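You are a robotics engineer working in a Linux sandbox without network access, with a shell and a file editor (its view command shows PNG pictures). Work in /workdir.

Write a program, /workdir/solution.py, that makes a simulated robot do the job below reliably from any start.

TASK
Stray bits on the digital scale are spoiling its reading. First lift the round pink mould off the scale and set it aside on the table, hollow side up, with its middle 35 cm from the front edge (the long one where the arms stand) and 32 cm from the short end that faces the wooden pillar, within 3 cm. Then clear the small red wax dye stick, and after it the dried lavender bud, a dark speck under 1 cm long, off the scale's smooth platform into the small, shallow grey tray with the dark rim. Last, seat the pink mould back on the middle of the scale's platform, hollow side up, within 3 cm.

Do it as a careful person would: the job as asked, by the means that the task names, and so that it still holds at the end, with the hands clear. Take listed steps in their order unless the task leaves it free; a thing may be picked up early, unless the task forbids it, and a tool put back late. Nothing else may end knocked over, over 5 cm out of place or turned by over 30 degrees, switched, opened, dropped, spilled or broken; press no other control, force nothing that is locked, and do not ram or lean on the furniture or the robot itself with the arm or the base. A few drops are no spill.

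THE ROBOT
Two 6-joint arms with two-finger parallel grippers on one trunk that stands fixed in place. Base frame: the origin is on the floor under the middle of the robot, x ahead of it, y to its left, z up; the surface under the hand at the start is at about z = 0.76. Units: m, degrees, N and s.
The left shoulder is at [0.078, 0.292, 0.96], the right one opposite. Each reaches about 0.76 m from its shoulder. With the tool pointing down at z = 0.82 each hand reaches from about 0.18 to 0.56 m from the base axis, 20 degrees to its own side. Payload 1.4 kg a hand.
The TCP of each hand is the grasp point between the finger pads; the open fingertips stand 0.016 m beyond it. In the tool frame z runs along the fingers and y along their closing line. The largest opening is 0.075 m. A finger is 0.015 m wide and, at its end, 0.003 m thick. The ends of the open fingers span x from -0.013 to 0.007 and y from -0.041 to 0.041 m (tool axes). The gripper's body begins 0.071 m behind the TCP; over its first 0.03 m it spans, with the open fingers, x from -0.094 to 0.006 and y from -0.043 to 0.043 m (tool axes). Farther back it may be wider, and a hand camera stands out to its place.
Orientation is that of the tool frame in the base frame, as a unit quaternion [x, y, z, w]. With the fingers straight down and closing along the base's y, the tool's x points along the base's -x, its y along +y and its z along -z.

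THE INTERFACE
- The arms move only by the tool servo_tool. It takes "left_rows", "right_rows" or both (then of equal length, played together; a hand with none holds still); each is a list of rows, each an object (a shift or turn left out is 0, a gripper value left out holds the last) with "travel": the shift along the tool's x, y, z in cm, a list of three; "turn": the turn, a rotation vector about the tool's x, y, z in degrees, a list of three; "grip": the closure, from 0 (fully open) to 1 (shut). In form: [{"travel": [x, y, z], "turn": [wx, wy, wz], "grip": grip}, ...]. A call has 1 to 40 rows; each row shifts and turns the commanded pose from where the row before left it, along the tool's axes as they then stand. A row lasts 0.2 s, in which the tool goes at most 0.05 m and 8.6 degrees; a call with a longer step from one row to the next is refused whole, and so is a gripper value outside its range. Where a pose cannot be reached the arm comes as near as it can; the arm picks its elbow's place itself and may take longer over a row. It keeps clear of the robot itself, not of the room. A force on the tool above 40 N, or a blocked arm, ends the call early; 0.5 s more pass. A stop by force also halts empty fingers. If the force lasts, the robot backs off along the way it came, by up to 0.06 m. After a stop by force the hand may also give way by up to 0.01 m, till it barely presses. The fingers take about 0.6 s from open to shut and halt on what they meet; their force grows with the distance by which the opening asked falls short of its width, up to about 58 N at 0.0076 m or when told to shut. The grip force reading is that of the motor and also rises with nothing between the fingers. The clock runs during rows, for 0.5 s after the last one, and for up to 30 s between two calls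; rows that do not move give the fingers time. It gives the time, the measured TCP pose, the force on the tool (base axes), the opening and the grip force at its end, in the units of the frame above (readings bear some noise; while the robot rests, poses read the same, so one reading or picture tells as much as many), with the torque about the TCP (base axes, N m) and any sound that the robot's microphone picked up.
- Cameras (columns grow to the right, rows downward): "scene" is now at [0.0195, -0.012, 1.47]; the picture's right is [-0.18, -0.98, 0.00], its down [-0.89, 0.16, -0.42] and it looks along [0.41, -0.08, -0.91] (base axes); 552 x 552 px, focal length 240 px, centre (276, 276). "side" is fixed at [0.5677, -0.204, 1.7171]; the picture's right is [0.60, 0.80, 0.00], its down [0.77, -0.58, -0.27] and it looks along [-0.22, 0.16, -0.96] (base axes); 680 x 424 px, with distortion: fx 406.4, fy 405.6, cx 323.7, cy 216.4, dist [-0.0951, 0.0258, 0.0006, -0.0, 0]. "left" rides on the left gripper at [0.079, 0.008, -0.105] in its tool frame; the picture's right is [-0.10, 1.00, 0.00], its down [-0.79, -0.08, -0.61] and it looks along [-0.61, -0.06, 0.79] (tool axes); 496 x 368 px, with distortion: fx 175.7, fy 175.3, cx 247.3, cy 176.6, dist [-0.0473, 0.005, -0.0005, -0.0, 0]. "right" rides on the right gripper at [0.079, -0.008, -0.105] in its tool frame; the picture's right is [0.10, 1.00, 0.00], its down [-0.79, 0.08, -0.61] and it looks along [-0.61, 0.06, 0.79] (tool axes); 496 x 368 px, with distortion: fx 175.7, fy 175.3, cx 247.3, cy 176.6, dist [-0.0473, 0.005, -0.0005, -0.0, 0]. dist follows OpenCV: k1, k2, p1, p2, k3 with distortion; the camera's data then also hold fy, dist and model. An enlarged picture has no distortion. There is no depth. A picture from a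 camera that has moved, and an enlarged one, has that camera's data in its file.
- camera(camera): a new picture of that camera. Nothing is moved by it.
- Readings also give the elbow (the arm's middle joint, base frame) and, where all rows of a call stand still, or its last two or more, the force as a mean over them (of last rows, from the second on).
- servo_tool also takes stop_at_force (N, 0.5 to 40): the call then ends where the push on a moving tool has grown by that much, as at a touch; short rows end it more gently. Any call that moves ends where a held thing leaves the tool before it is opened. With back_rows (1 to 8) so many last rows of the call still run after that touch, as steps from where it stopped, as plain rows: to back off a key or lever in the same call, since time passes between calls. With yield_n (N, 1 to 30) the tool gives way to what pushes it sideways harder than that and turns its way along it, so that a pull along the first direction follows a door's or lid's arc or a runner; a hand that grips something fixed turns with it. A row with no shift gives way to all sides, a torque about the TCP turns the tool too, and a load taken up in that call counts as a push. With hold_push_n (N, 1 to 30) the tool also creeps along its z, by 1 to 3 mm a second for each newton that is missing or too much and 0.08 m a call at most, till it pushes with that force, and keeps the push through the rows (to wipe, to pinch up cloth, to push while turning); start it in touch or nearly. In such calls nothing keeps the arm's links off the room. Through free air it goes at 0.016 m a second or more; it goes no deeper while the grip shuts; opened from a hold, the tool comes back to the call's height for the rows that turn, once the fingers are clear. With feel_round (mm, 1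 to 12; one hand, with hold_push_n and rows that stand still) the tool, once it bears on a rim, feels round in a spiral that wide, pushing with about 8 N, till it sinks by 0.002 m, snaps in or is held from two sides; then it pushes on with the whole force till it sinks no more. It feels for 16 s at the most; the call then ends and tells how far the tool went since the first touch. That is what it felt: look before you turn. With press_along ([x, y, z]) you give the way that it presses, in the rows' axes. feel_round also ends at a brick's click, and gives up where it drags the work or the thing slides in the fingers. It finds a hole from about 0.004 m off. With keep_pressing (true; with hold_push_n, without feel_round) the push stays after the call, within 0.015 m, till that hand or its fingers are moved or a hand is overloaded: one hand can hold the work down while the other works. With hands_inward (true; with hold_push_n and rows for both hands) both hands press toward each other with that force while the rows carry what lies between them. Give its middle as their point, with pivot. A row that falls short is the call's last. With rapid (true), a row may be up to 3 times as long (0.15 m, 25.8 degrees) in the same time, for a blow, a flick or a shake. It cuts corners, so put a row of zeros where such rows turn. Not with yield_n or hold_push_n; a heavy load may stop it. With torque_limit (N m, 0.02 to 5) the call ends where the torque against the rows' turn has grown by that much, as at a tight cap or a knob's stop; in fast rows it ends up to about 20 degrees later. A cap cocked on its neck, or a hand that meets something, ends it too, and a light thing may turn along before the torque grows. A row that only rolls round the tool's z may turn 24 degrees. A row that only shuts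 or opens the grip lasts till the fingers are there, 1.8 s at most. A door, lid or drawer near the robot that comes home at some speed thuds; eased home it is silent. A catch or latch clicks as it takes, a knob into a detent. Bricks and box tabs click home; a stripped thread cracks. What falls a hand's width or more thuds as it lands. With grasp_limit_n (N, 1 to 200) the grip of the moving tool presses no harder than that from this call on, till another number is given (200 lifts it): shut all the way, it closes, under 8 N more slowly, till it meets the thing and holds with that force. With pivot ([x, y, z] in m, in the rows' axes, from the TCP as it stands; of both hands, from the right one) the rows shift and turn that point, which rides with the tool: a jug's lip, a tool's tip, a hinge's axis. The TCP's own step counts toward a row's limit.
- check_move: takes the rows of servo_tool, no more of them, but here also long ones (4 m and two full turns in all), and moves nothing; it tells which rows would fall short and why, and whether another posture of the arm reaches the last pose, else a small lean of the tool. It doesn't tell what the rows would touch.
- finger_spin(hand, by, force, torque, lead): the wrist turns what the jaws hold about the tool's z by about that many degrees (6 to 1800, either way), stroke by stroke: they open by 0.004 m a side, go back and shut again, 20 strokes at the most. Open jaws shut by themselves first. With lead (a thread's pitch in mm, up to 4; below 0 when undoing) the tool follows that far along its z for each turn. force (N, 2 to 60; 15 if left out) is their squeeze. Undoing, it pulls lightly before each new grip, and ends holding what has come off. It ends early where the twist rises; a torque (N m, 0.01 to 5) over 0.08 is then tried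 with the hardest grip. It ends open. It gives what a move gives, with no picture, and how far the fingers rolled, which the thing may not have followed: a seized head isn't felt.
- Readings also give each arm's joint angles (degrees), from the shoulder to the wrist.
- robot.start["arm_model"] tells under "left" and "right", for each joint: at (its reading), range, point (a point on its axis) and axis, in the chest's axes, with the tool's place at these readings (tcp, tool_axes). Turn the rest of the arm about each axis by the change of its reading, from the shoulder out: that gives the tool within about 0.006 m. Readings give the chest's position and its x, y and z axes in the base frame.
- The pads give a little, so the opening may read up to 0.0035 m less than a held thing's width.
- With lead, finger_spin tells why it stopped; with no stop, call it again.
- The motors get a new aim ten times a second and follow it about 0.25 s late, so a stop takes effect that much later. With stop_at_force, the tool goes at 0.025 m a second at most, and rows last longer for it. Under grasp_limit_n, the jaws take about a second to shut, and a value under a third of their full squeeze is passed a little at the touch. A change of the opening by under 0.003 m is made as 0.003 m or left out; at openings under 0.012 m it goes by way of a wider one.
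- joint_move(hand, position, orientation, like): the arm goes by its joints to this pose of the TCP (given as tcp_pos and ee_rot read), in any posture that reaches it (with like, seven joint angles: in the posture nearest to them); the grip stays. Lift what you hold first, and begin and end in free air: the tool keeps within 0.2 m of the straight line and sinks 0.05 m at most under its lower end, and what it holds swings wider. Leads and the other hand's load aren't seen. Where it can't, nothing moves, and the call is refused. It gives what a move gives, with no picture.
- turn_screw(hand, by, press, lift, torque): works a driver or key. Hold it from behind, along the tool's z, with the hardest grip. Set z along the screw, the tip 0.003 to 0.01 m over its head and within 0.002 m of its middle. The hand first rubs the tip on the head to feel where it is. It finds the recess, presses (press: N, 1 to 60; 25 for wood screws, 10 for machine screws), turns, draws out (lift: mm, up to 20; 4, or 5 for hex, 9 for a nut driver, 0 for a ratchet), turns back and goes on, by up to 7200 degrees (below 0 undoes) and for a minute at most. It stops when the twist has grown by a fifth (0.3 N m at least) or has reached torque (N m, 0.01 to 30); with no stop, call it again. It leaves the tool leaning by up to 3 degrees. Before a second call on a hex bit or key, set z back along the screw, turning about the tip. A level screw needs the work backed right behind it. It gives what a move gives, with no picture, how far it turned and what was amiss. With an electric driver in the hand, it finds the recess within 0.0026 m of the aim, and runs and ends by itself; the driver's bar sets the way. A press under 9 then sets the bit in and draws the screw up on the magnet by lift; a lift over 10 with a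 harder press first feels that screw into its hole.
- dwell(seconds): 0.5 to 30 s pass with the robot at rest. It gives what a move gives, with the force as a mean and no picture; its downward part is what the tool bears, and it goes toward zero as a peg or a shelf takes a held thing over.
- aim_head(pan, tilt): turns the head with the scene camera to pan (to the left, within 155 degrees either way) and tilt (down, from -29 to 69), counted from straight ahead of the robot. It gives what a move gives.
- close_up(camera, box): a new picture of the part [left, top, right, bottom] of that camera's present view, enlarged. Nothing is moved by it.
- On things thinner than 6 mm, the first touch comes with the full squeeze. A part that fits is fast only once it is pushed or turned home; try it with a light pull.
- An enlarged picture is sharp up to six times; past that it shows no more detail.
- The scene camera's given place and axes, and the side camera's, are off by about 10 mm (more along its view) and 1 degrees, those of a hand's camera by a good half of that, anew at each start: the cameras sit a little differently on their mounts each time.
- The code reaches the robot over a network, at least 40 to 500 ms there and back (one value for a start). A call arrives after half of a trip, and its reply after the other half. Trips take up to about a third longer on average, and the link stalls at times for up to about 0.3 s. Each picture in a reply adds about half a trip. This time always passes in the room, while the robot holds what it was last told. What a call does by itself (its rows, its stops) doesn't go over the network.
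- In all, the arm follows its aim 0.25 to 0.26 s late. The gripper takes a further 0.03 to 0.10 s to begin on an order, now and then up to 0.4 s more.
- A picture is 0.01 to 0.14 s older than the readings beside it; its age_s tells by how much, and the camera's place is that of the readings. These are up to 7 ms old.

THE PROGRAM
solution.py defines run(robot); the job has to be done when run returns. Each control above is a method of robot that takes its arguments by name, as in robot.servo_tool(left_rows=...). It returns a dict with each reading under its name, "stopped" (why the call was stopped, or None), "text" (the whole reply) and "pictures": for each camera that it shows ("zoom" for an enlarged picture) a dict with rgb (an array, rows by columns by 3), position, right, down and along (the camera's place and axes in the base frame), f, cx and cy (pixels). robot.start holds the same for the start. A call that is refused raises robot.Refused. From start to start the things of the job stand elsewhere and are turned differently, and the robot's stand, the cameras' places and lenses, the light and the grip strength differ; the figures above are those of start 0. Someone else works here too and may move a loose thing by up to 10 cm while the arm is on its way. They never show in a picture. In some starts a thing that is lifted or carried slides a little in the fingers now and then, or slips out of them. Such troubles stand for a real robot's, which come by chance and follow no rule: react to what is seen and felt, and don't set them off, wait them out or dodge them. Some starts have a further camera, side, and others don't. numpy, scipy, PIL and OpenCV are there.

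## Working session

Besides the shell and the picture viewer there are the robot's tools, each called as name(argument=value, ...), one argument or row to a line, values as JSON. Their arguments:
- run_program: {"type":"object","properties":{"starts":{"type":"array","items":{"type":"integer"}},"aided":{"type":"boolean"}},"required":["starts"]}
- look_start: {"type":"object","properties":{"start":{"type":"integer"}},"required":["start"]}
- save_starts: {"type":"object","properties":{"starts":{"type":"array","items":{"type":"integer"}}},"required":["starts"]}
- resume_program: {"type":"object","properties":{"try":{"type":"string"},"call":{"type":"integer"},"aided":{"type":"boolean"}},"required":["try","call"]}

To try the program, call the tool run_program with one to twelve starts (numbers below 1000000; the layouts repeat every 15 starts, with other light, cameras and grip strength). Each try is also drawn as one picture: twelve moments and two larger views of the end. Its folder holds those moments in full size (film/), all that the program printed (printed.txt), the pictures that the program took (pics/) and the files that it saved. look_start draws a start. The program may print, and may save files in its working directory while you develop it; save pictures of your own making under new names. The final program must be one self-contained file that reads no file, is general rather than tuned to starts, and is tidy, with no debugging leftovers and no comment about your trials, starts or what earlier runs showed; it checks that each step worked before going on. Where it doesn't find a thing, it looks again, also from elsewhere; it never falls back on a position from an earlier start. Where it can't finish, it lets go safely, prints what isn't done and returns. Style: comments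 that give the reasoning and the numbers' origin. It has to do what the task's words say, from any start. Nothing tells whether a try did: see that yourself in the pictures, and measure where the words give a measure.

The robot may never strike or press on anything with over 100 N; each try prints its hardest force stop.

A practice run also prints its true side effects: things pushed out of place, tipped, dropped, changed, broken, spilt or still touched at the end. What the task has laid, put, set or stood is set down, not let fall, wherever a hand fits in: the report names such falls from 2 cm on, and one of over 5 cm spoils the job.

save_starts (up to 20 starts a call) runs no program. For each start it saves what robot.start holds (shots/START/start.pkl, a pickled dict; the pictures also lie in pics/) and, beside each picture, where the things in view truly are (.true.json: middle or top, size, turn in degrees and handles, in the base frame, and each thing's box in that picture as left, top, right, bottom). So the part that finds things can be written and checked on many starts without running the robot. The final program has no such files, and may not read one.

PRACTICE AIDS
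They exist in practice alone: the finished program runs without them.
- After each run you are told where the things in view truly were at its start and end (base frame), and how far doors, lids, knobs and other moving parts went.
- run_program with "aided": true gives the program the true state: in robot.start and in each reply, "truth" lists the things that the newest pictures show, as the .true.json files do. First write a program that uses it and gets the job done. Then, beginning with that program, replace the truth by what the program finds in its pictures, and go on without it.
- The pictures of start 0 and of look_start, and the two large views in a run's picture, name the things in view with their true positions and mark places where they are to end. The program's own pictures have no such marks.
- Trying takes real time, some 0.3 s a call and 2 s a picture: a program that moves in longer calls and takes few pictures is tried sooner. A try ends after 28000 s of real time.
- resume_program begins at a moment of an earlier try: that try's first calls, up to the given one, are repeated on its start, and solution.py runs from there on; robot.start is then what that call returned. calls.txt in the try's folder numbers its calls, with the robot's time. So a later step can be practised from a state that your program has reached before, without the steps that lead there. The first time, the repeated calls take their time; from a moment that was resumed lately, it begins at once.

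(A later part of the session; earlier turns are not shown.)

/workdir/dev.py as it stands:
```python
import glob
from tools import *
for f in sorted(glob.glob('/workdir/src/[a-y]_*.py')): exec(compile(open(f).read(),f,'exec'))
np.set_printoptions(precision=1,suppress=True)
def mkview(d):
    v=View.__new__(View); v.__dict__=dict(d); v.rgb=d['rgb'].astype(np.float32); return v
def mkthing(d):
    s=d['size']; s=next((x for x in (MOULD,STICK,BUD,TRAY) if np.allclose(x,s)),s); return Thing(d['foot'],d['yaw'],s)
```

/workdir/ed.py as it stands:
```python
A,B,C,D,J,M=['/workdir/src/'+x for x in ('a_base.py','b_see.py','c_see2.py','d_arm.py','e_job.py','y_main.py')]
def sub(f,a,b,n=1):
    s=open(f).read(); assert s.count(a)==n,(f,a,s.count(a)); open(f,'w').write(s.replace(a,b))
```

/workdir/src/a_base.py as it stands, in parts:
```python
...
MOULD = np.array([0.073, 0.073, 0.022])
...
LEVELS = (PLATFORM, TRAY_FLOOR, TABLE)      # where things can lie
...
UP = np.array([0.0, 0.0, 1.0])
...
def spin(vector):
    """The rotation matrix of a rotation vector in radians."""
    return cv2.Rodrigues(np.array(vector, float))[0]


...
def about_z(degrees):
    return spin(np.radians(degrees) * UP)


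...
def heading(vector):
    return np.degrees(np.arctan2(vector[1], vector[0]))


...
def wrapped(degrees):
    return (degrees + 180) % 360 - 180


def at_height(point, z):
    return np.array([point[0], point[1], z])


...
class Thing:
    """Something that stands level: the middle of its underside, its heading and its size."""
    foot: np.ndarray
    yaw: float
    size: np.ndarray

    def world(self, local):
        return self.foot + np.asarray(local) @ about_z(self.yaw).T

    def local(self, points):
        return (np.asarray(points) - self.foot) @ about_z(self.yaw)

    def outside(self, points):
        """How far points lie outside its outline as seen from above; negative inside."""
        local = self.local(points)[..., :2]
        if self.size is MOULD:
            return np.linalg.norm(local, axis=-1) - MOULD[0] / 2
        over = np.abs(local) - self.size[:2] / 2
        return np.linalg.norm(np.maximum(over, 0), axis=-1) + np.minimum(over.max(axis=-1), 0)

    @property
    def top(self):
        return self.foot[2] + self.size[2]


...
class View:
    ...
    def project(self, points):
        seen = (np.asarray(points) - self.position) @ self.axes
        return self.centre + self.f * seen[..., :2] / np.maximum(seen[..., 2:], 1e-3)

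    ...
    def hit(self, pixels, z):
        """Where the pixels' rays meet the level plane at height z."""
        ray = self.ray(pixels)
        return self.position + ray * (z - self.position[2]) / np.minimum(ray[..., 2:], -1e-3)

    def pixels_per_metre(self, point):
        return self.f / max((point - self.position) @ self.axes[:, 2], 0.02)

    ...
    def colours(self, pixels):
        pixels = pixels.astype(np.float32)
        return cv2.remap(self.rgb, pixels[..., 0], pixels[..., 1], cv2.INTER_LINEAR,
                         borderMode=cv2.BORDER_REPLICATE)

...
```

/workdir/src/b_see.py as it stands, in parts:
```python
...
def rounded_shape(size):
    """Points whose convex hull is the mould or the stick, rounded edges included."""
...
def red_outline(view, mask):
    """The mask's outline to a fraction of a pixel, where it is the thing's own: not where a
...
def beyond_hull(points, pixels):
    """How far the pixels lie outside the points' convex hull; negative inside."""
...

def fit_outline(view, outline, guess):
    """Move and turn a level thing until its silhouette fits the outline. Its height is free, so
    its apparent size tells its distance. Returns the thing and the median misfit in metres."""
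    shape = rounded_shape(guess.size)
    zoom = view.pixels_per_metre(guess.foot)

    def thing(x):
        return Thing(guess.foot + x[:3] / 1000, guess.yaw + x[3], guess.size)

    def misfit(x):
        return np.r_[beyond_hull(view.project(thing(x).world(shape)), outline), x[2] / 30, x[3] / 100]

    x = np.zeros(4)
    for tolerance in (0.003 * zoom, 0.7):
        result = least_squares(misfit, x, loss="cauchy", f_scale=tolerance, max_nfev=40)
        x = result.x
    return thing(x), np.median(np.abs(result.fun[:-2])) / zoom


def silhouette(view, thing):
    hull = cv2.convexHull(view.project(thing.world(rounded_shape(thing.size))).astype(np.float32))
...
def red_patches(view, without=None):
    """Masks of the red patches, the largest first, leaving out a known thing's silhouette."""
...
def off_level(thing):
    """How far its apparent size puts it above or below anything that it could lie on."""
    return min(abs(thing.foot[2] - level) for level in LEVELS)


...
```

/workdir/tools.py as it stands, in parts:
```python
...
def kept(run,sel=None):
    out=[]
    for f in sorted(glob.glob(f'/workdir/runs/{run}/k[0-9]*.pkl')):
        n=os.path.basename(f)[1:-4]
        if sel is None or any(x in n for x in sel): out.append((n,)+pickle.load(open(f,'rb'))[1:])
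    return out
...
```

View /workdir/v/a.png

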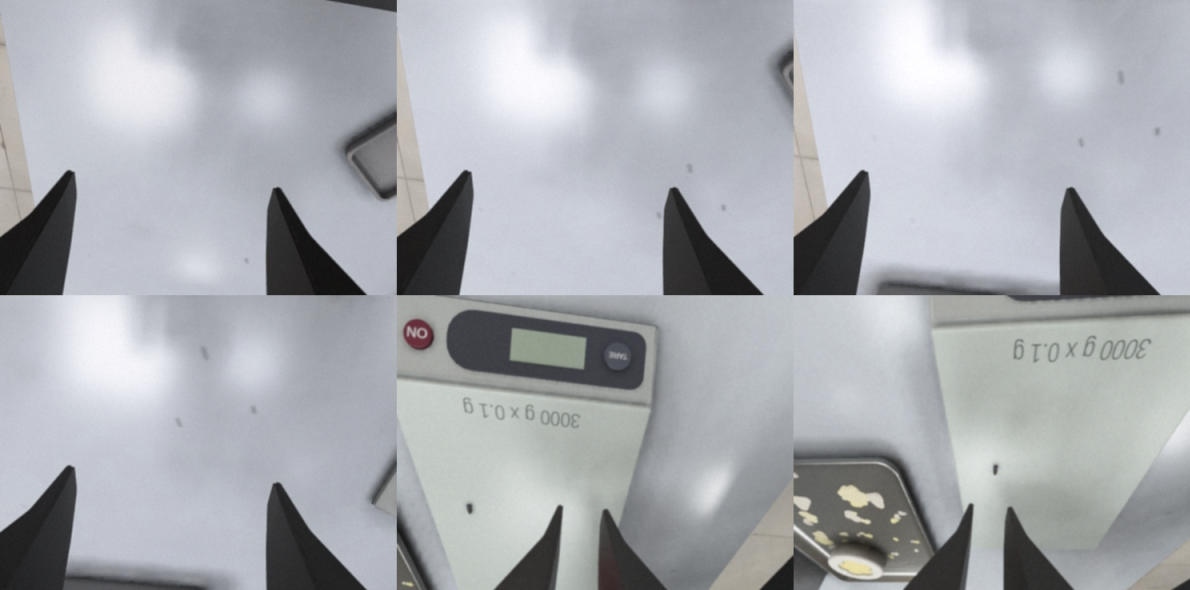

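```bash
cd /workdir && python - <<'E'
from ed import *
sub(A,'''    """Something that stands level: the middle of its underside, its heading and its size."""
    foot: np.ndarray
    yaw: float
    size: np.ndarray

    def world(self, local):
        return self.foot + np.asarray(local) @ about_z(self.yaw).T

    def local(self, points):
        return (np.asarray(points) - self.foot) @ about_z(self.yaw)
''','''    """The middle of a thing's underside, its heading and its size. One that has fallen askew
    is then tipped about its middle, by slope degrees, down toward the heading downhill."""
    foot: np.ndarray
    yaw: float
    size: np.ndarray
    slope: float = 0.0
    downhill: float = 0.0

    def world(self, local):
        half = UP * self.size[2] / 2
        tipping = spin(about_z(self.downhill)[:, 1] * np.radians(self.slope))
        return self.foot + half + (np.asarray(local) - half) @ (tipping @ about_z(self.yaw)).T

    def local(self, points):
        return (np.asarray(points) - self.foot) @ about_z(self.yaw)
''')
sub(A,'''        return self.foot[2] + self.size[2]
''','''        return self.foot[2] + self.size[2] + self.size[0] / 2 * np.sin(np.radians(self.slope))
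''')
sub(B,'''def fit_outline(view, outline, guess):
    """Move and turn a level thing until its silhouette fits the outline. Its height is free, so
    its apparent size tells its distance. Returns the thing and the median misfit in metres."""
    shape = rounded_shape(guess.size)
    zoom = view.pixels_per_metre(guess.foot)

    def thing(x):
        return Thing(guess.foot + x[:3] / 1000, guess.yaw + x[3], guess.size)

    def misfit(x):
        return np.r_[beyond_hull(view.project(thing(x).world(shape)), outline), x[2] / 30, x[3] / 100]

    x = np.zeros(4)
    for tolerance in (0.003 * zoom, 0.7):
        result = least_squares(misfit, x, loss="cauchy", f_scale=tolerance, max_nfev=40)
        x = result.x
    return thing(x), np.median(np.abs(result.fun[:-2])) / zoom
''','''def fit_outline(view, outline, guess):
    """Move and turn a thing until its silhouette fits the outline; a level guess stays level. Its
    height is free, so its apparent size tells its distance. Returns the thing and the misfit in
    metres that 70 % of the outline stay within."""
    shape = rounded_shape(guess.size)
    zoom = view.pixels_per_metre(guess.foot)

    def thing(x):
        fall = about_z(guess.downhill)[:2, 0] * guess.slope + (x[4:] if guess.slope else 0)
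        return Thing(guess.foot + x[:3] / 1000, guess.yaw + x[3], guess.size, np.hypot(*fall), heading(fall))

    def misfit(x):
        return np.r_[beyond_hull(view.project(thing(x).world(shape)), outline), x[2] / 30, x[3:] / 100]

    x = np.zeros(6 if guess.slope else 4)
    for tolerance in (0.003 * zoom, 0.7):
        result = least_squares(misfit, x, loss="cauchy", f_scale=tolerance, max_nfev=25, ftol=1e-3)
        x = result.x
    return thing(x), np.percentile(np.abs(result.fun[:len(outline)]), 70) / zoom
''')
sub(B,'''    return min(abs(thing.foot[2] - level) for level in LEVELS)''','''    lowest = thing.world(rounded_shape(thing.size))[:, 2].min()
    return min(abs(lowest - level) for level in LEVELS)''')
E
cat > w3.py <<'E'
from dev import *
import time,sys
def hollow(view,mould):
    ring = np.array([[np.cos(a), np.sin(a), 0] for a in np.radians(np.arange(0, 360, 10))])
    circles = mould.world(UP * MOULD[2] + np.array([0.006, 0.011, 0.016, 0.027,0.031])[:, None, None] * ring)
    red = view.colours(view.project(circles))[..., 0]
    return np.percentile(red[:3],70)/np.percentile(red[3:],15), np.percentile(red[:3], 30)/np.median(red[3:])
def go(run,n,d,m):
    view=mkview(d); near=m['known']['foot'] if 'known' in m else np.array([.4,0,.8])
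    for mask in red_patches(view)[:1]:
        depth = ndimage.distance_transform_edt(mask)
        middle = view.hit(np.argwhere(depth > 0.9 * depth.max()).mean(axis=0)[::-1], near[2] + MOULD[2] / 2)
        outline = red_outline(view, mask)
        t=time.time()
        lv,mf=fit_outline(view, outline, Thing(at_height(middle, near[2]), 0, MOULD))
        print(run,n,'level',lv.foot*1000,'%.2f'%(mf*1000),'off %.0f'%(off_level(lv)*1000),'hol %.2f %.2f'%hollow(view,lv))
        seen=[]
        for dh in range(0,360,90):
            th,mf=fit_outline(view, outline, Thing(at_height(middle, near[2]), 0, MOULD,35,dh))
            if any(abs(th.slope-s)<2 and abs(wrapped(th.downhill-h))<8 for s,h in seen): continue
            seen.append((th.slope,th.downhill))
            print('       ',th.foot*1000,'slope %.0f dh %.0f  %.2f'%(th.slope,th.downhill,mf*1000),'off %.0f'%(off_level(th)*1000),'hol %.2f %.2f'%hollow(view,th))
    print('   t %.2f'%(time.time()-t))
for run in ['013_start6','013_start7','013_start10','013_start11','013_start13','013_start14']:
    k=kept(run,['wide']); go(run,*k[1])
    for x in kept(run,['mould'])[4:5]: go(run,*x)
k=kept('014_start20',['wide']); go('20',*k[4])
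go('20',*kept('014_start20',['mould'])[8])
E
python w3.py | cut -c1-130
```

```text
013_start6 012_wide level [521.6  75.  643.7] 8.15 off 116 hol 1.47 0.76
        [446.9  57.9 791.1] slope 54 dh 19  0.81 off 6 hol 1.09 1.02
        [443.9  57.3 795.8] slope 120 dh -161  0.75 off 8 hol 1.32 0.93
   t 1.09
013_start7 012_wide level [533.  -76.5 767.9] 0.23 off 5 hol 1.02 1.01
        [532.8 -76.5 768.3] slope 0 dh -75  0.23 off 5 hol 1.03 1.01
   t 1.18
013_start10 012_wide level [367.7  28.5 892. ] 4.49 off 91 hol 1.14 0.56
        [363.6  28.2 904. ] slope 22 dh -40  2.71 off 92 hol 1.01 0.57
        [393.5  33.9 852.8] slope 41 dh -179  6.04 off 33 hol 1.98 0.67
   t 0.67
013_start10 015_mould level [413.2  23.7 819.4] 4.17 off 18 hol 1.12 0.49
        [414.3  25.4 814.4] slope 9 dh -97  3.64 off 9 hol 1.27 0.52
        [410.1  23.4 814.7] slope 76 dh -167  3.90 off 11 hol 1.88 0.87
   t 0.59
013_start11 012_wide level [475.8 -50.1 762.4] 3.80 off 1 hol 0.79 0.53
        [457.6 -46.1 785.3] slope 40 dh -90  0.21 off 4 hol 0.60 0.51
        [448.6 -45.9 798.6] slope 74 dh 132  0.47 off 11 hol 2.12 1.37
   t 0.49
013_start11 021_mould level [459.6 -47.3 785.1] 7.62 off 16 hol 1.03 0.56
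        [459.8 -43.4 781.5] slope 40 dh -89  0.18 off 0 hol 0.72 0.49
        [452.6 -37.1 786.1] slope 92 dh 114  1.19 off 0 hol 3.00 0.99
   t 0.65
013_start13 012_wide level [432.3 -20.6 803.9] 11.05 off 3 hol 0.68 0.49
        [429.7 -19.8 808.4] slope 22 dh -93  11.21 off 3 hol 0.60 0.49
        [315.6 -12.5 969.5] slope 50 dh 95  3.41 off 147 hol 1.72 0.82
        [377.3 -13.1 885.6] slope 71 dh -165  6.98 off 60 hol 2.43 0.84
   t 0.58
013_start13 022_mould level [426.3 -22.6 814.3] 3.59 off 13 hol 0.50 0.35
        [432.9 -17.2 802.3] slope 26 dh -95  1.22 off 12 hol 0.52 0.40
        [428.7 -19.8 807.7] slope 71 dh -150  1.43 off 18 hol 1.02 0.50
   t 0.61
013_start14 012_wide level [558.4 -67.2 765.5] 8.68 off 3 hol 1.05 1.01
        [557.8 -67.1 766.4] slope 1 dh -46  8.60 off 3 hol 1.04 1.01
        [452.6 -52.8 897.4] slope 39 dh 79  6.60 off 78 hol 1.34 1.02
        [550.  -65.8 778.2] slope 77 dh 176  6.70 off 7 hol 1.84 1.06
   t 0.49
20 033_wide level [472.3 -54.4 787.8] 5.37 off 13 hol 1.09 0.63
        [468.7 -50.7 789.4] slope 43 dh -72  0.24 off 7 hol 0.69 0.55
        [466.7 -50.7 791.9] slope 87 dh 136  0.70 off 4 hol 1.89 1.18
   t 0.65
20 037_mould level [472.  -51.5 783.4] 9.65 off 18 hol 1.32 0.78
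        [471.8 -50.5 783.7] slope 43 dh -73  0.35 off 1 hol 0.93 0.59
        [466.6 -47.3 787.4] slope 113 dh 125  1.43 off 1 hol 1.30 0.99
   t 1.35
```

```bash
cd /workdir && ls && wc -l src/*.py && cat src/a_base.py
```

```text
MS.pkl
V.pkl
build.py
dbg.py
dev.py
drop.py
ed.py
items.pkl
kin.py
lg.sh
lib0.py
pics
runs
shots
sm.py
solution.py
src
src_v1
start0
t1.py
t2.py
t3.py
t4.py
t5.py
t6.py
t7.py
tools.py
u1.py
u2.py
u3.py
u3b.py
u4.py
u5.py
u6.py
u7.py
u8.py
u9.py
v
w1.py
w2.py
w3.py
x1.py
x2.py
  180 src/a_base.py
  295 src/b_see.py
  177 src/c_see2.py
  318 src/d_arm.py
  579 src/e_job.py
   25 src/y_main.py
 1574 total
"""Clear a digital scale: mould aside, wax stick and lavender bud into the tray, mould back.

The scale is the measuring standard. Its edges, fitted in a picture, give that camera's true
pose, which corrects the scene camera and calibrates the right arm, whose readings are several
millimetres and degrees off. Each thing is found again with the hand camera just before it is
touched, heights are felt, and after each step a new look at the table decides what comes next.

Lengths are in metres and headings in degrees. Sizes of things are measured from pictures.
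"""
from dataclasses import dataclass

import cv2
import numpy as np
from scipy import ndimage
from scipy.optimize import least_squares
from scipy.spatial.transform import Rotation

# From the task.
TABLE = 0.76
FROM_FRONT, FROM_END = 0.35, 0.32
FULL_GAP = 0.075

# The things: length, width and height.
SCALE_HEIGHT = 0.041
PLATFORM = TABLE + SCALE_HEIGHT
PLATFORM_HALF = np.array([0.0717, 0.095])
PANEL_LENGTH = 0.037                        # the sloping part with the buttons, at the scale's -y end
MOULD = np.array([0.073, 0.073, 0.022])
MOULD_WALL = 0.015                          # from the flower-shaped hollow to the outside
STICK = np.array([0.060, 0.020, 0.013])
BUD = np.array([0.009, 0.0035, 0.003])
TRAY = np.array([0.098, 0.066, 0.012])
TRAY_INSIDE = np.array([0.088, 0.056])
TRAY_FLOOR = TABLE + 0.003
LEVELS = (PLATFORM, TRAY_FLOOR, TABLE)      # where things can lie

# The point that all moves refer to, in the tool frame: midway between the fingertips' corners on
# the camera's side. The hand camera sees these corners, and they are lowest when the tool leans.
TIP = np.array([0.006, 0.0, 0.016])
UP = np.array([0.0, 0.0, 1.0])


class Trouble(Exception):
    """A step did not work out; a new look decides how to go on."""


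# ---------------------------------------------------------------------------- geometry

def spin(vector):
    """The rotation matrix of a rotation vector in radians."""
    return cv2.Rodrigues(np.array(vector, float))[0]


def spin_of(matrix):
    return Rotation.from_matrix(matrix).as_rotvec()


def about_z(degrees):
    return spin(np.radians(degrees) * UP)


def facing(yaw, tilt):
    """Tool axes with the camera behind the fingers, as seen along the heading yaw, the jaws
    closing level across that heading, and the fingers leaning forward by tilt."""
    return about_z(yaw) @ spin([0, -np.radians(tilt), 0]) @ np.diag([-1.0, 1.0, -1.0])


def heading(vector):
    return np.degrees(np.arctan2(vector[1], vector[0]))


def yaw_of(axes):
    return heading(np.cross(axes[:, 1], UP))


def tilt_of(axes):
    return np.degrees(np.arcsin(-axes[2, 0]))


def wrapped(degrees):
    return (degrees + 180) % 360 - 180


def at_height(point, z):
    return np.array([point[0], point[1], z])


def apart(a, b):
    """Distance as seen from above."""
    return float(np.hypot(a[0] - b[0], a[1] - b[1]))


@dataclass
class Thing:
    """The middle of a thing's underside, its heading and its size. One that has fallen askew
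    is then tipped about its middle, by slope degrees, down toward the heading downhill."""
    foot: np.ndarray
    yaw: float
    size: np.ndarray
    slope: float = 0.0
    downhill: float = 0.0

    def world(self, local):
        half = UP * self.size[2] / 2
        tipping = spin(about_z(self.downhill)[:, 1] * np.radians(self.slope))
        return self.foot + half + (np.asarray(local) - half) @ (tipping @ about_z(self.yaw)).T

    def local(self, points):
        return (np.asarray(points) - self.foot) @ about_z(self.yaw)

    def outside(self, points):
        """How far points lie outside its outline as seen from above; negative inside."""
        local = self.local(points)[..., :2]
        if self.size is MOULD:
            return np.linalg.norm(local, axis=-1) - MOULD[0] / 2
        over = np.abs(local) - self.size[:2] / 2
        return np.linalg.norm(np.maximum(over, 0), axis=-1) + np.minimum(over.max(axis=-1), 0)

    @property
    def top(self):
        return self.foot[2] + self.size[2] + self.size[0] / 2 * np.sin(np.radians(self.slope))


class Scale(Thing):
    """The whole scale, panel included. The panel lies toward its own -y."""

    def __init__(self, middle, yaw):
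        self.middle = at_height(middle, PLATFORM)
        foot = self.middle + about_z(yaw) @ [0, -PANEL_LENGTH / 2, -SCALE_HEIGHT]
        super().__init__(foot, yaw, np.r_[2 * PLATFORM_HALF + [0, PANEL_LENGTH], SCALE_HEIGHT])

    def off_platform(self, points):
        """How far points lie beyond the platform's nearest edge; negative on it."""
        local = (np.asarray(points) - self.middle) @ about_z(self.yaw)
        return (np.abs(local[..., :2]) - PLATFORM_HALF).max(axis=-1)


class View:
    """An undistorted picture, with its camera's pose corrected by world = turn @ given + shift."""

    def __init__(self, picture, turn=np.eye(3), shift=np.zeros(3)):
        self.rgb = cv2.GaussianBlur(picture["rgb"].astype(np.float32), (0, 0), 0.7)
        self.position = turn @ picture["position"] + shift
        self.axes = turn @ np.array([picture["right"], picture["down"], picture["along"]]).T
        self.f = picture["f"]
        self.centre = np.array([picture["cx"], picture["cy"]]) - 0.5   # OpenCV counts pixel middles
        self.size = np.array(self.rgb.shape[1::-1])

    def project(self, points):
        seen = (np.asarray(points) - self.position) @ self.axes
        return self.centre + self.f * seen[..., :2] / np.maximum(seen[..., 2:], 1e-3)

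    def ray(self, pixels):
        flat = (np.asarray(pixels) - self.centre) / self.f
        return flat @ self.axes[:, :2].T + self.axes[:, 2]

    def hit(self, pixels, z):
        """Where the pixels' rays meet the level plane at height z."""
        ray = self.ray(pixels)
        return self.position + ray * (z - self.position[2]) / np.minimum(ray[..., 2:], -1e-3)

    def pixels_per_metre(self, point):
        return self.f / max((point - self.position) @ self.axes[:, 2], 0.02)

    def shows(self, pixels, margin=3):
        return np.all((pixels > margin) & (pixels < self.size - 1 - margin), axis=-1)

    def colours(self, pixels):
        pixels = pixels.astype(np.float32)
        return cv2.remap(self.rgb, pixels[..., 0], pixels[..., 1], cv2.INTER_LINEAR,
                         borderMode=cv2.BORDER_REPLICATE)

    def plan(self, middle, reach, step):
        """The level plane through middle, redrawn as seen from above: its points, their
        colours, and which of them the picture shows. Rows go along y and columns along x."""
        steps = np.arange(-reach, reach + step / 2, step)
        points = middle + np.dstack([*np.meshgrid(steps, steps), np.zeros((len(steps),) * 2)])
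        pixels = self.project(points)
        return points, self.colours(pixels), self.shows(pixels)
```

```bash
cd /workdir && cat src/b_see.py
```

```text
# ---------------------------------------------------------------------------- seeing the scale

def scale_edges():
    """Points on the scale's clear edges, from the platform's middle, with each edge's direction
    (counter-clockwise from above) and kind: 1 round the light display, -1 round the dark field
    that holds it, 0 round the platform. The figures are millimetres; the panel slopes by 40 deg."""
    def panel(across, down):
        return np.array([across, -114.2 - down * 0.766, -17.0 - down * 0.643])

    def ring(corners, counts, trim, kind):
        for a, b, count in zip(corners, corners[1:] + corners[:1], counts):
            inward = (b - a) * trim / np.linalg.norm(b - a)
            yield a + inward, b - inward, count, kind

    x, y = 1000 * PLATFORM_HALF
    display = [panel(-32.35, 8.75), panel(8.2, 8.75), panel(8.2, -8.75), panel(-32.35, -8.75)]
    platform = [np.array([i * x, j * y, 0]) for i, j in ((-1, -1), (1, -1), (1, 1), (-1, 1))]
    lines = [*ring(display, (8, 4, 8, 4), 3, 1), *ring(platform, (20, 28, 20, 28), 5, 0),
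             (panel(-56, 15.9), panel(26, 15.9), 14, -1), (panel(26, -15.9), panel(-56, -15.9), 14, -1),
             (panel(-66.1, -7), panel(-66.1, 7), 5, -1), (panel(41.6, 2), panel(41.6, -2), 3, -1)]
    points = np.vstack([np.linspace(a, b, count) for a, b, count, _ in lines]) / 1000
    along = np.vstack([[(b - a) / np.linalg.norm(b - a)] * count for a, b, count, _ in lines])
    return points, along, np.hstack([[kind] * count for _, _, count, kind in lines])


EDGE_POINTS, EDGE_ALONG, EDGE_KIND = scale_edges()
DISPLAY = EDGE_POINTS[EDGE_KIND == 1]


def find_displays(view):
    """Outlines of light, convex holes in dark patches; the greenest, likeliest display first."""
    grey = view.rgb.mean(axis=2)
    found = []
    for share in (0.5, 0.62):
        dark = (grey < share * np.percentile(grey, 80)).astype(np.uint8)
        outlines, family = cv2.findContours(dark, cv2.RETR_CCOMP, cv2.CHAIN_APPROX_NONE)
        for outline, links in zip(outlines, [] if family is None else family[0]):
            area = cv2.contourArea(outline)
            if links[3] >= 0 and area > max(40, 0.85 * cv2.contourArea(cv2.convexHull(outline))):
                inside = cv2.drawContours(np.zeros_like(dark), [outline], 0, 1, -1) > 0
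                red, green, blue = np.log(np.median(view.rgb[inside], axis=0) + 8)
                found.append((green - (red + blue) / 2, outline[:, 0].astype(float)))
    return [outline for _, outline in sorted(found, key=lambda item: -item[0])]


def match_edges(view, points, along, kind, reach):
    """Search across each expected edge, reach pixels either way, for the real one."""
    pixels = view.project(points)
    tangent = view.project(points + 0.001 * along) - pixels
    tangent /= np.linalg.norm(tangent, axis=1, keepdims=True) + 1e-9
    normal = tangent @ [[0, 1], [-1, 0]]
    steps = np.arange(-reach - 2, reach + 2.01, 0.5)
    line = pixels[:, None] + steps[:, None] * normal[:, None]
    colours = sum(view.colours(line + side * tangent[:, None]) for side in (-1.5, 0, 1.5)) / 3
    grey, logs = colours.mean(axis=2), np.log(colours + 8)
    green = logs[..., 1] - (logs[..., 0] + logs[..., 2]) / 2
    fall = (grey[:, :-4] - grey[:, 4:]) / (np.median(grey, axis=1, keepdims=True) + 8)
    # The platform may be as bright as the table, but it is greener. Black fingers and red
    # things in front of it make edges that are not its own.
    foreign = ((ndimage.minimum_filter1d(grey, 13) < 62)
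               | (ndimage.maximum_filter1d(logs[..., 0] - logs[..., 1], 13) > 0.12))[:, 2:-2]
    rim = np.hypot(fall, 4 * np.maximum(green[:, :-4] - green[:, 4:], 0)) * ~foreign
    strength, steps = np.where(kind[:, None] == 0, rim, kind[:, None] * fall), steps[2:-2]
    best = np.argmax(strength * np.exp(-0.5 * (steps / reach) ** 2), axis=1).clip(1, len(steps) - 2)
    a, b, c = (strength[np.arange(len(best)), best + i] for i in (-1, 0, 1))
    offset = steps[best] + 0.5 * np.clip(0.5 * (a - c) / np.minimum(a - 2 * b + c, -1e-6), -1, 1)
    good = (b > np.where(kind == 0, 0.05, 0.2)) & (a > 0) & (c > 0) & (np.abs(offset) < reach)
    return pixels + offset[:, None] * normal, normal, good & view.shows(pixels)


@dataclass
class ScaleFit:
    """Where the scale appears to be, how many edge points agree, and the covariance of its
    shift and turn about the pivot that the fit was given."""
    middle: np.ndarray
    axes: np.ndarray
    support: int
    covariance: np.ndarray


def fit_scale(view, scale, display, pivot, doubt):
    """Fit the scale's edges in six degrees of freedom, beginning with its display on the given
    outline. doubt is how far the camera's axes may be off, in degrees."""
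    axes = about_z(scale.yaw)
    points = scale.middle + EDGE_POINTS @ axes.T
    anchor = points[EDGE_KIND == 1].mean(axis=0)
    depth = (anchor - view.position) @ view.axes[:, 2]
    first = view.position + depth * view.ray(display.mean(axis=0)) - anchor
    prior = np.r_[[0.03] * 3, np.radians([doubt] * 3)]

    def moved(x, these):
        return pivot + x[:3] + (these - pivot) @ spin(x[3:]).T

    # The panel's edges are unmistakable and come first; then the search narrows on all edges.
    x = np.r_[first, np.zeros(3)]
    for number, reach in enumerate((0.005, 0.003, 0.008, 0.005, 0.003, 0.0015, 0.0015)):
        use = (EDGE_KIND != 0) | (number >= 2)
        reach = max(2.5, reach * view.f / np.linalg.norm(scale.middle - view.position))
        pixels, normal, good = match_edges(view, moved(x, points[use]),
                                           EDGE_ALONG[use] @ (spin(x[3:]) @ axes).T, EDGE_KIND[use], reach)

        def misfit(x):
            across = np.sum((view.project(moved(x, points[use])) - pixels) * normal, axis=1)
            return np.r_[across[good], 0.5 * x / prior]

        result = least_squares(misfit, x, loss="cauchy", f_scale=max(0.5, reach / 5), x_scale=prior)
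        x = result.x
    # Neighbouring edge points err alike, so each counts as good to 1.5 pixels only.
    covariance = 1.5 ** 2 * np.linalg.inv(result.jac.T @ result.jac + np.diag(prior ** -2.0))
    support = int(np.sum(np.abs(result.fun[:-6]) < 0.8))
    return ScaleFit(moved(x, scale.middle), spin(x[3:]) @ axes, support, covariance)


def best_fit(fits):
    """The fit with the most support, if at least half of the 156 edge points agree."""
    best = None
    for fit in fits:
        if best is None or fit.support > best.support:
            best = fit
        if best.support > 110:
            break
    return best if best and best.support >= 78 else None


def refit_scale(view, scale, pivot, doubt):
    """Fit a scale whose place is roughly known."""
    expected = view.project(scale.middle + DISPLAY @ about_z(scale.yaw).T)
    area = cv2.contourArea(cv2.convexHull(expected.astype(np.float32)))
    displays = [outline for outline in find_displays(view)
                if 0.5 * area < cv2.contourArea(outline.astype(np.float32)) < 2 * area]
    return best_fit(fit_scale(view, scale, outline, pivot, doubt) for outline in displays[:6])


def search_scale(view):
    """Find the scale anywhere: try each outline of the display's size, both ways round."""
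    def fits():
        middle = DISPLAY.mean(axis=0)
        for outline in find_displays(view):
            flat = view.hit(outline, PLATFORM + middle[2])[:, :2].astype(np.float32)
            centre, (length, width), yaw = cv2.minAreaRect(flat)
            if length < width:
                length, width, yaw = width, length, yaw + 90
            if 0.032 < length < 0.055 and 0.006 < width < 0.026:
                for yaw in (yaw, yaw + 180):
                    guess = Scale(np.r_[centre, 0] - about_z(yaw) @ middle, wrapped(yaw))
                    yield fit_scale(view, guess, outline, guess.middle, 3)
    return best_fit(fits())


# ---------------------------------------------------------------------------- seeing red things

def redness(colours):
    """About 0.4 on the mould and the stick and about 0 on the table, whatever the light."""
    red, green = colours[..., 0], colours[..., 1]
    return (red - green) / (red + green + 20)


def is_red(colours):
    """Both have more blue than green in them, unlike the orange things on the table."""
    return (redness(colours) > 0.22) & (colours[..., 2] > colours[..., 1] - 20)


def rounded_shape(size):
    """Points whose convex hull is the mould or the stick, rounded edges included."""
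    arc = np.radians([0, 30, 60, 90])
    if size is MOULD:
        rings = [(radius - edge * (1 - np.cos(a)), z + way * edge * (np.sin(a) - 1)) for a in arc
                 for radius, z, way, edge in ((0.0366, MOULD[2], 1, 0.003), (0.0351, 0, -1, 0.004))]
        return np.array([[radius * np.cos(a), radius * np.sin(a), z] for radius, z in rings
                         for a in np.radians(np.arange(0, 360, 5))])
    edge = 0.0041
    corner = size / 2 - edge + edge * np.array(
        [[np.cos(a) * np.cos(b), np.sin(a) * np.cos(b), np.sin(b)] for a in arc for b in arc])
    return np.vstack([corner * [i, j, k] for i in (-1, 1) for j in (-1, 1) for k in (-1, 1)]) + UP * size[2] / 2


def red_outline(view, mask):
    """The mask's outline to a fraction of a pixel, where it is the thing's own: not where a
    dark finger, another red thing or the picture's border cuts it."""
    outlines = cv2.findContours(mask.astype(np.uint8), cv2.RETR_EXTERNAL, cv2.CHAIN_APPROX_NONE)[0]
    outline = max(outlines, key=len)[:, 0].astype(float)
    normal = (np.roll(outline, -3, axis=0) - np.roll(outline, 3, axis=0)) @ [[0, 1], [-1, 0]]
    normal /= np.linalg.norm(normal, axis=1, keepdims=True) + 1e-9
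    normal *= np.sign(np.sum(normal * (outline - outline.mean(axis=0))))
    every = max(1, len(outline) // 150)
    outline, normal = outline[::every], normal[::every]
    colours = view.colours(outline[:, None] + np.arange(-4, 4.1, 0.5)[:, None] * normal[:, None])
    excess = colours[..., 0] - colours[..., 1]
    share = np.clip((excess - excess[:, -1:]) / (excess[:, :1] - excess[:, -1:] + 1e-6), 0, 1)
    offset = 0.5 * share[:, 1:].sum(axis=1) - 3.25    # half a pixel outward: the rim is shaded
    own = (colours[:, -1].mean(axis=1) > 60) & (excess[:, 0] > 2 * np.abs(excess[:, -1]))
    return (outline + offset[:, None] * normal)[own & view.shows(outline, 5)]


def beyond_hull(points, pixels):
    """How far the pixels lie outside the points' convex hull; negative inside."""
    hull = points[cv2.convexHull(points.astype(np.float32), returnPoints=False)[:, 0]]
    side = np.roll(hull, -1, axis=0) - hull
    length = np.linalg.norm(side, axis=1)
    real = length > 1e-3
    normal = side[real] @ [[0, -1], [1, 0]] / length[real, None]
    return np.max(pixels @ normal.T - np.sum(normal * hull[real], axis=1), axis=1)


def fit_outline(view, outline, guess):
    """Move and turn a thing until its silhouette fits the outline; a level guess stays level. Its
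    height is free, so its apparent size tells its distance. Returns the thing and the misfit in
    metres that 70 % of the outline stay within."""
    shape = rounded_shape(guess.size)
    zoom = view.pixels_per_metre(guess.foot)

    def thing(x):
        fall = about_z(guess.downhill)[:2, 0] * guess.slope + (x[4:] if guess.slope else 0)
        return Thing(guess.foot + x[:3] / 1000, guess.yaw + x[3], guess.size, np.hypot(*fall), heading(fall))

    def misfit(x):
        return np.r_[beyond_hull(view.project(thing(x).world(shape)), outline), x[2] / 30, x[3:] / 100]

    x = np.zeros(6 if guess.slope else 4)
    for tolerance in (0.003 * zoom, 0.7):
        result = least_squares(misfit, x, loss="cauchy", f_scale=tolerance, max_nfev=25, ftol=1e-3)
        x = result.x
    return thing(x), np.percentile(np.abs(result.fun[:len(outline)]), 70) / zoom


def silhouette(view, thing):
    hull = cv2.convexHull(view.project(thing.world(rounded_shape(thing.size))).astype(np.float32))
    return cv2.fillConvexPoly(np.zeros(view.rgb.shape[:2], np.uint8), np.int32(hull.round()), 1) > 0


def red_patches(view, without=None):
    """Masks of the red patches, the largest first, leaving out a known thing's silhouette."""
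    red = ndimage.binary_fill_holes(is_red(view.rgb))
    if without is not None:
        margin = int(2 + 0.002 * view.pixels_per_metre(without.foot))
        red &= ~ndimage.binary_dilation(silhouette(view, without), iterations=margin)
    labels, count = ndimage.label(ndimage.binary_opening(red, iterations=2))
    areas = np.bincount(labels.ravel())
    return [labels == i for i in sorted(range(1, count + 1), key=lambda i: -areas[i])[:6] if areas[i] > 100]


def explains(view, thing, mask):
    """Whether the thing, where it is in view, is red in the picture."""
    inside = silhouette(view, thing) & (view.rgb.max(axis=2) > 75)
    return inside.sum() > 100 and (inside & mask).sum() > 0.6 * inside.sum()


def off_level(thing):
    """How far its apparent size puts it above or below anything that it could lie on."""
    lowest = thing.world(rounded_shape(thing.size))[:, 2].min()
    return min(abs(lowest - level) for level in LEVELS)


def find_mould(view, near):
    """The mould as it appears, within 0.5 m of near. It is fitted from the widest part of a red
    patch, so a stick that touches it in the picture does no harm."""
    for mask in red_patches(view):
        depth = ndimage.distance_transform_edt(mask)
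        middle = view.hit(np.argwhere(depth > 0.9 * depth.max()).mean(axis=0)[::-1], near[2] + MOULD[2] / 2)
        outline = red_outline(view, mask)
        if apart(middle, near) > 0.5 or len(outline) < 40 or depth.max() < 0.018 * view.pixels_per_metre(middle):
            continue
        mould, misfit = fit_outline(view, outline, Thing(at_height(middle, near[2]), 0, MOULD))
        if misfit < 0.0012 and off_level(mould) < 0.03 and explains(view, mould, mask):
            return mould
    return None


def hollow_up(view, mould):
    """The hollow shows as a middle that is darker than the ring around it."""
    ring = np.array([[np.cos(a), np.sin(a), 0] for a in np.radians(np.arange(0, 360, 10))])
    circles = mould.foot + UP * MOULD[2] + np.array([0.006, 0.011, 0.016, 0.029])[:, None, None] * ring
    red = view.colours(view.project(circles))[..., 0]
    return np.percentile(red[:3], 30) < 0.85 * np.median(red[3])


def find_stick(view, near, mould):
    """The stick as it appears, lying flat or on edge, within 0.5 m of near."""
    found = []
    for mask in red_patches(view, mould):
        flat = view.hit(np.argwhere(mask)[:, ::-1], near[2] + STICK[2] / 2)[:, :2].astype(np.float32)
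        centre, (length, width), yaw = cv2.minAreaRect(flat)
        if length < width:
            length, width, yaw = width, length, yaw + 90
        outline = red_outline(view, mask)
        if apart(centre, near) > 0.5 or len(outline) < 30 or not (0.03 < length < 0.11 and width < 0.06):
            continue
        # On edge and nearer, it has much the same outline as flat, so the height decides.
        for size, handicap in ((STICK, 0), (STICK[[0, 2, 1]], 0.0002)):
            stick, misfit = fit_outline(view, outline, Thing(at_height(centre, near[2]), yaw, size))
            if misfit < 0.0015 and off_level(stick) < 0.03 and explains(view, stick, mask):
                found.append((misfit + handicap + 0.03 * off_level(stick) + 0.002 * apart(stick.foot, near), stick))
    return min(found, key=lambda item: item[0])[1] if found else None
```

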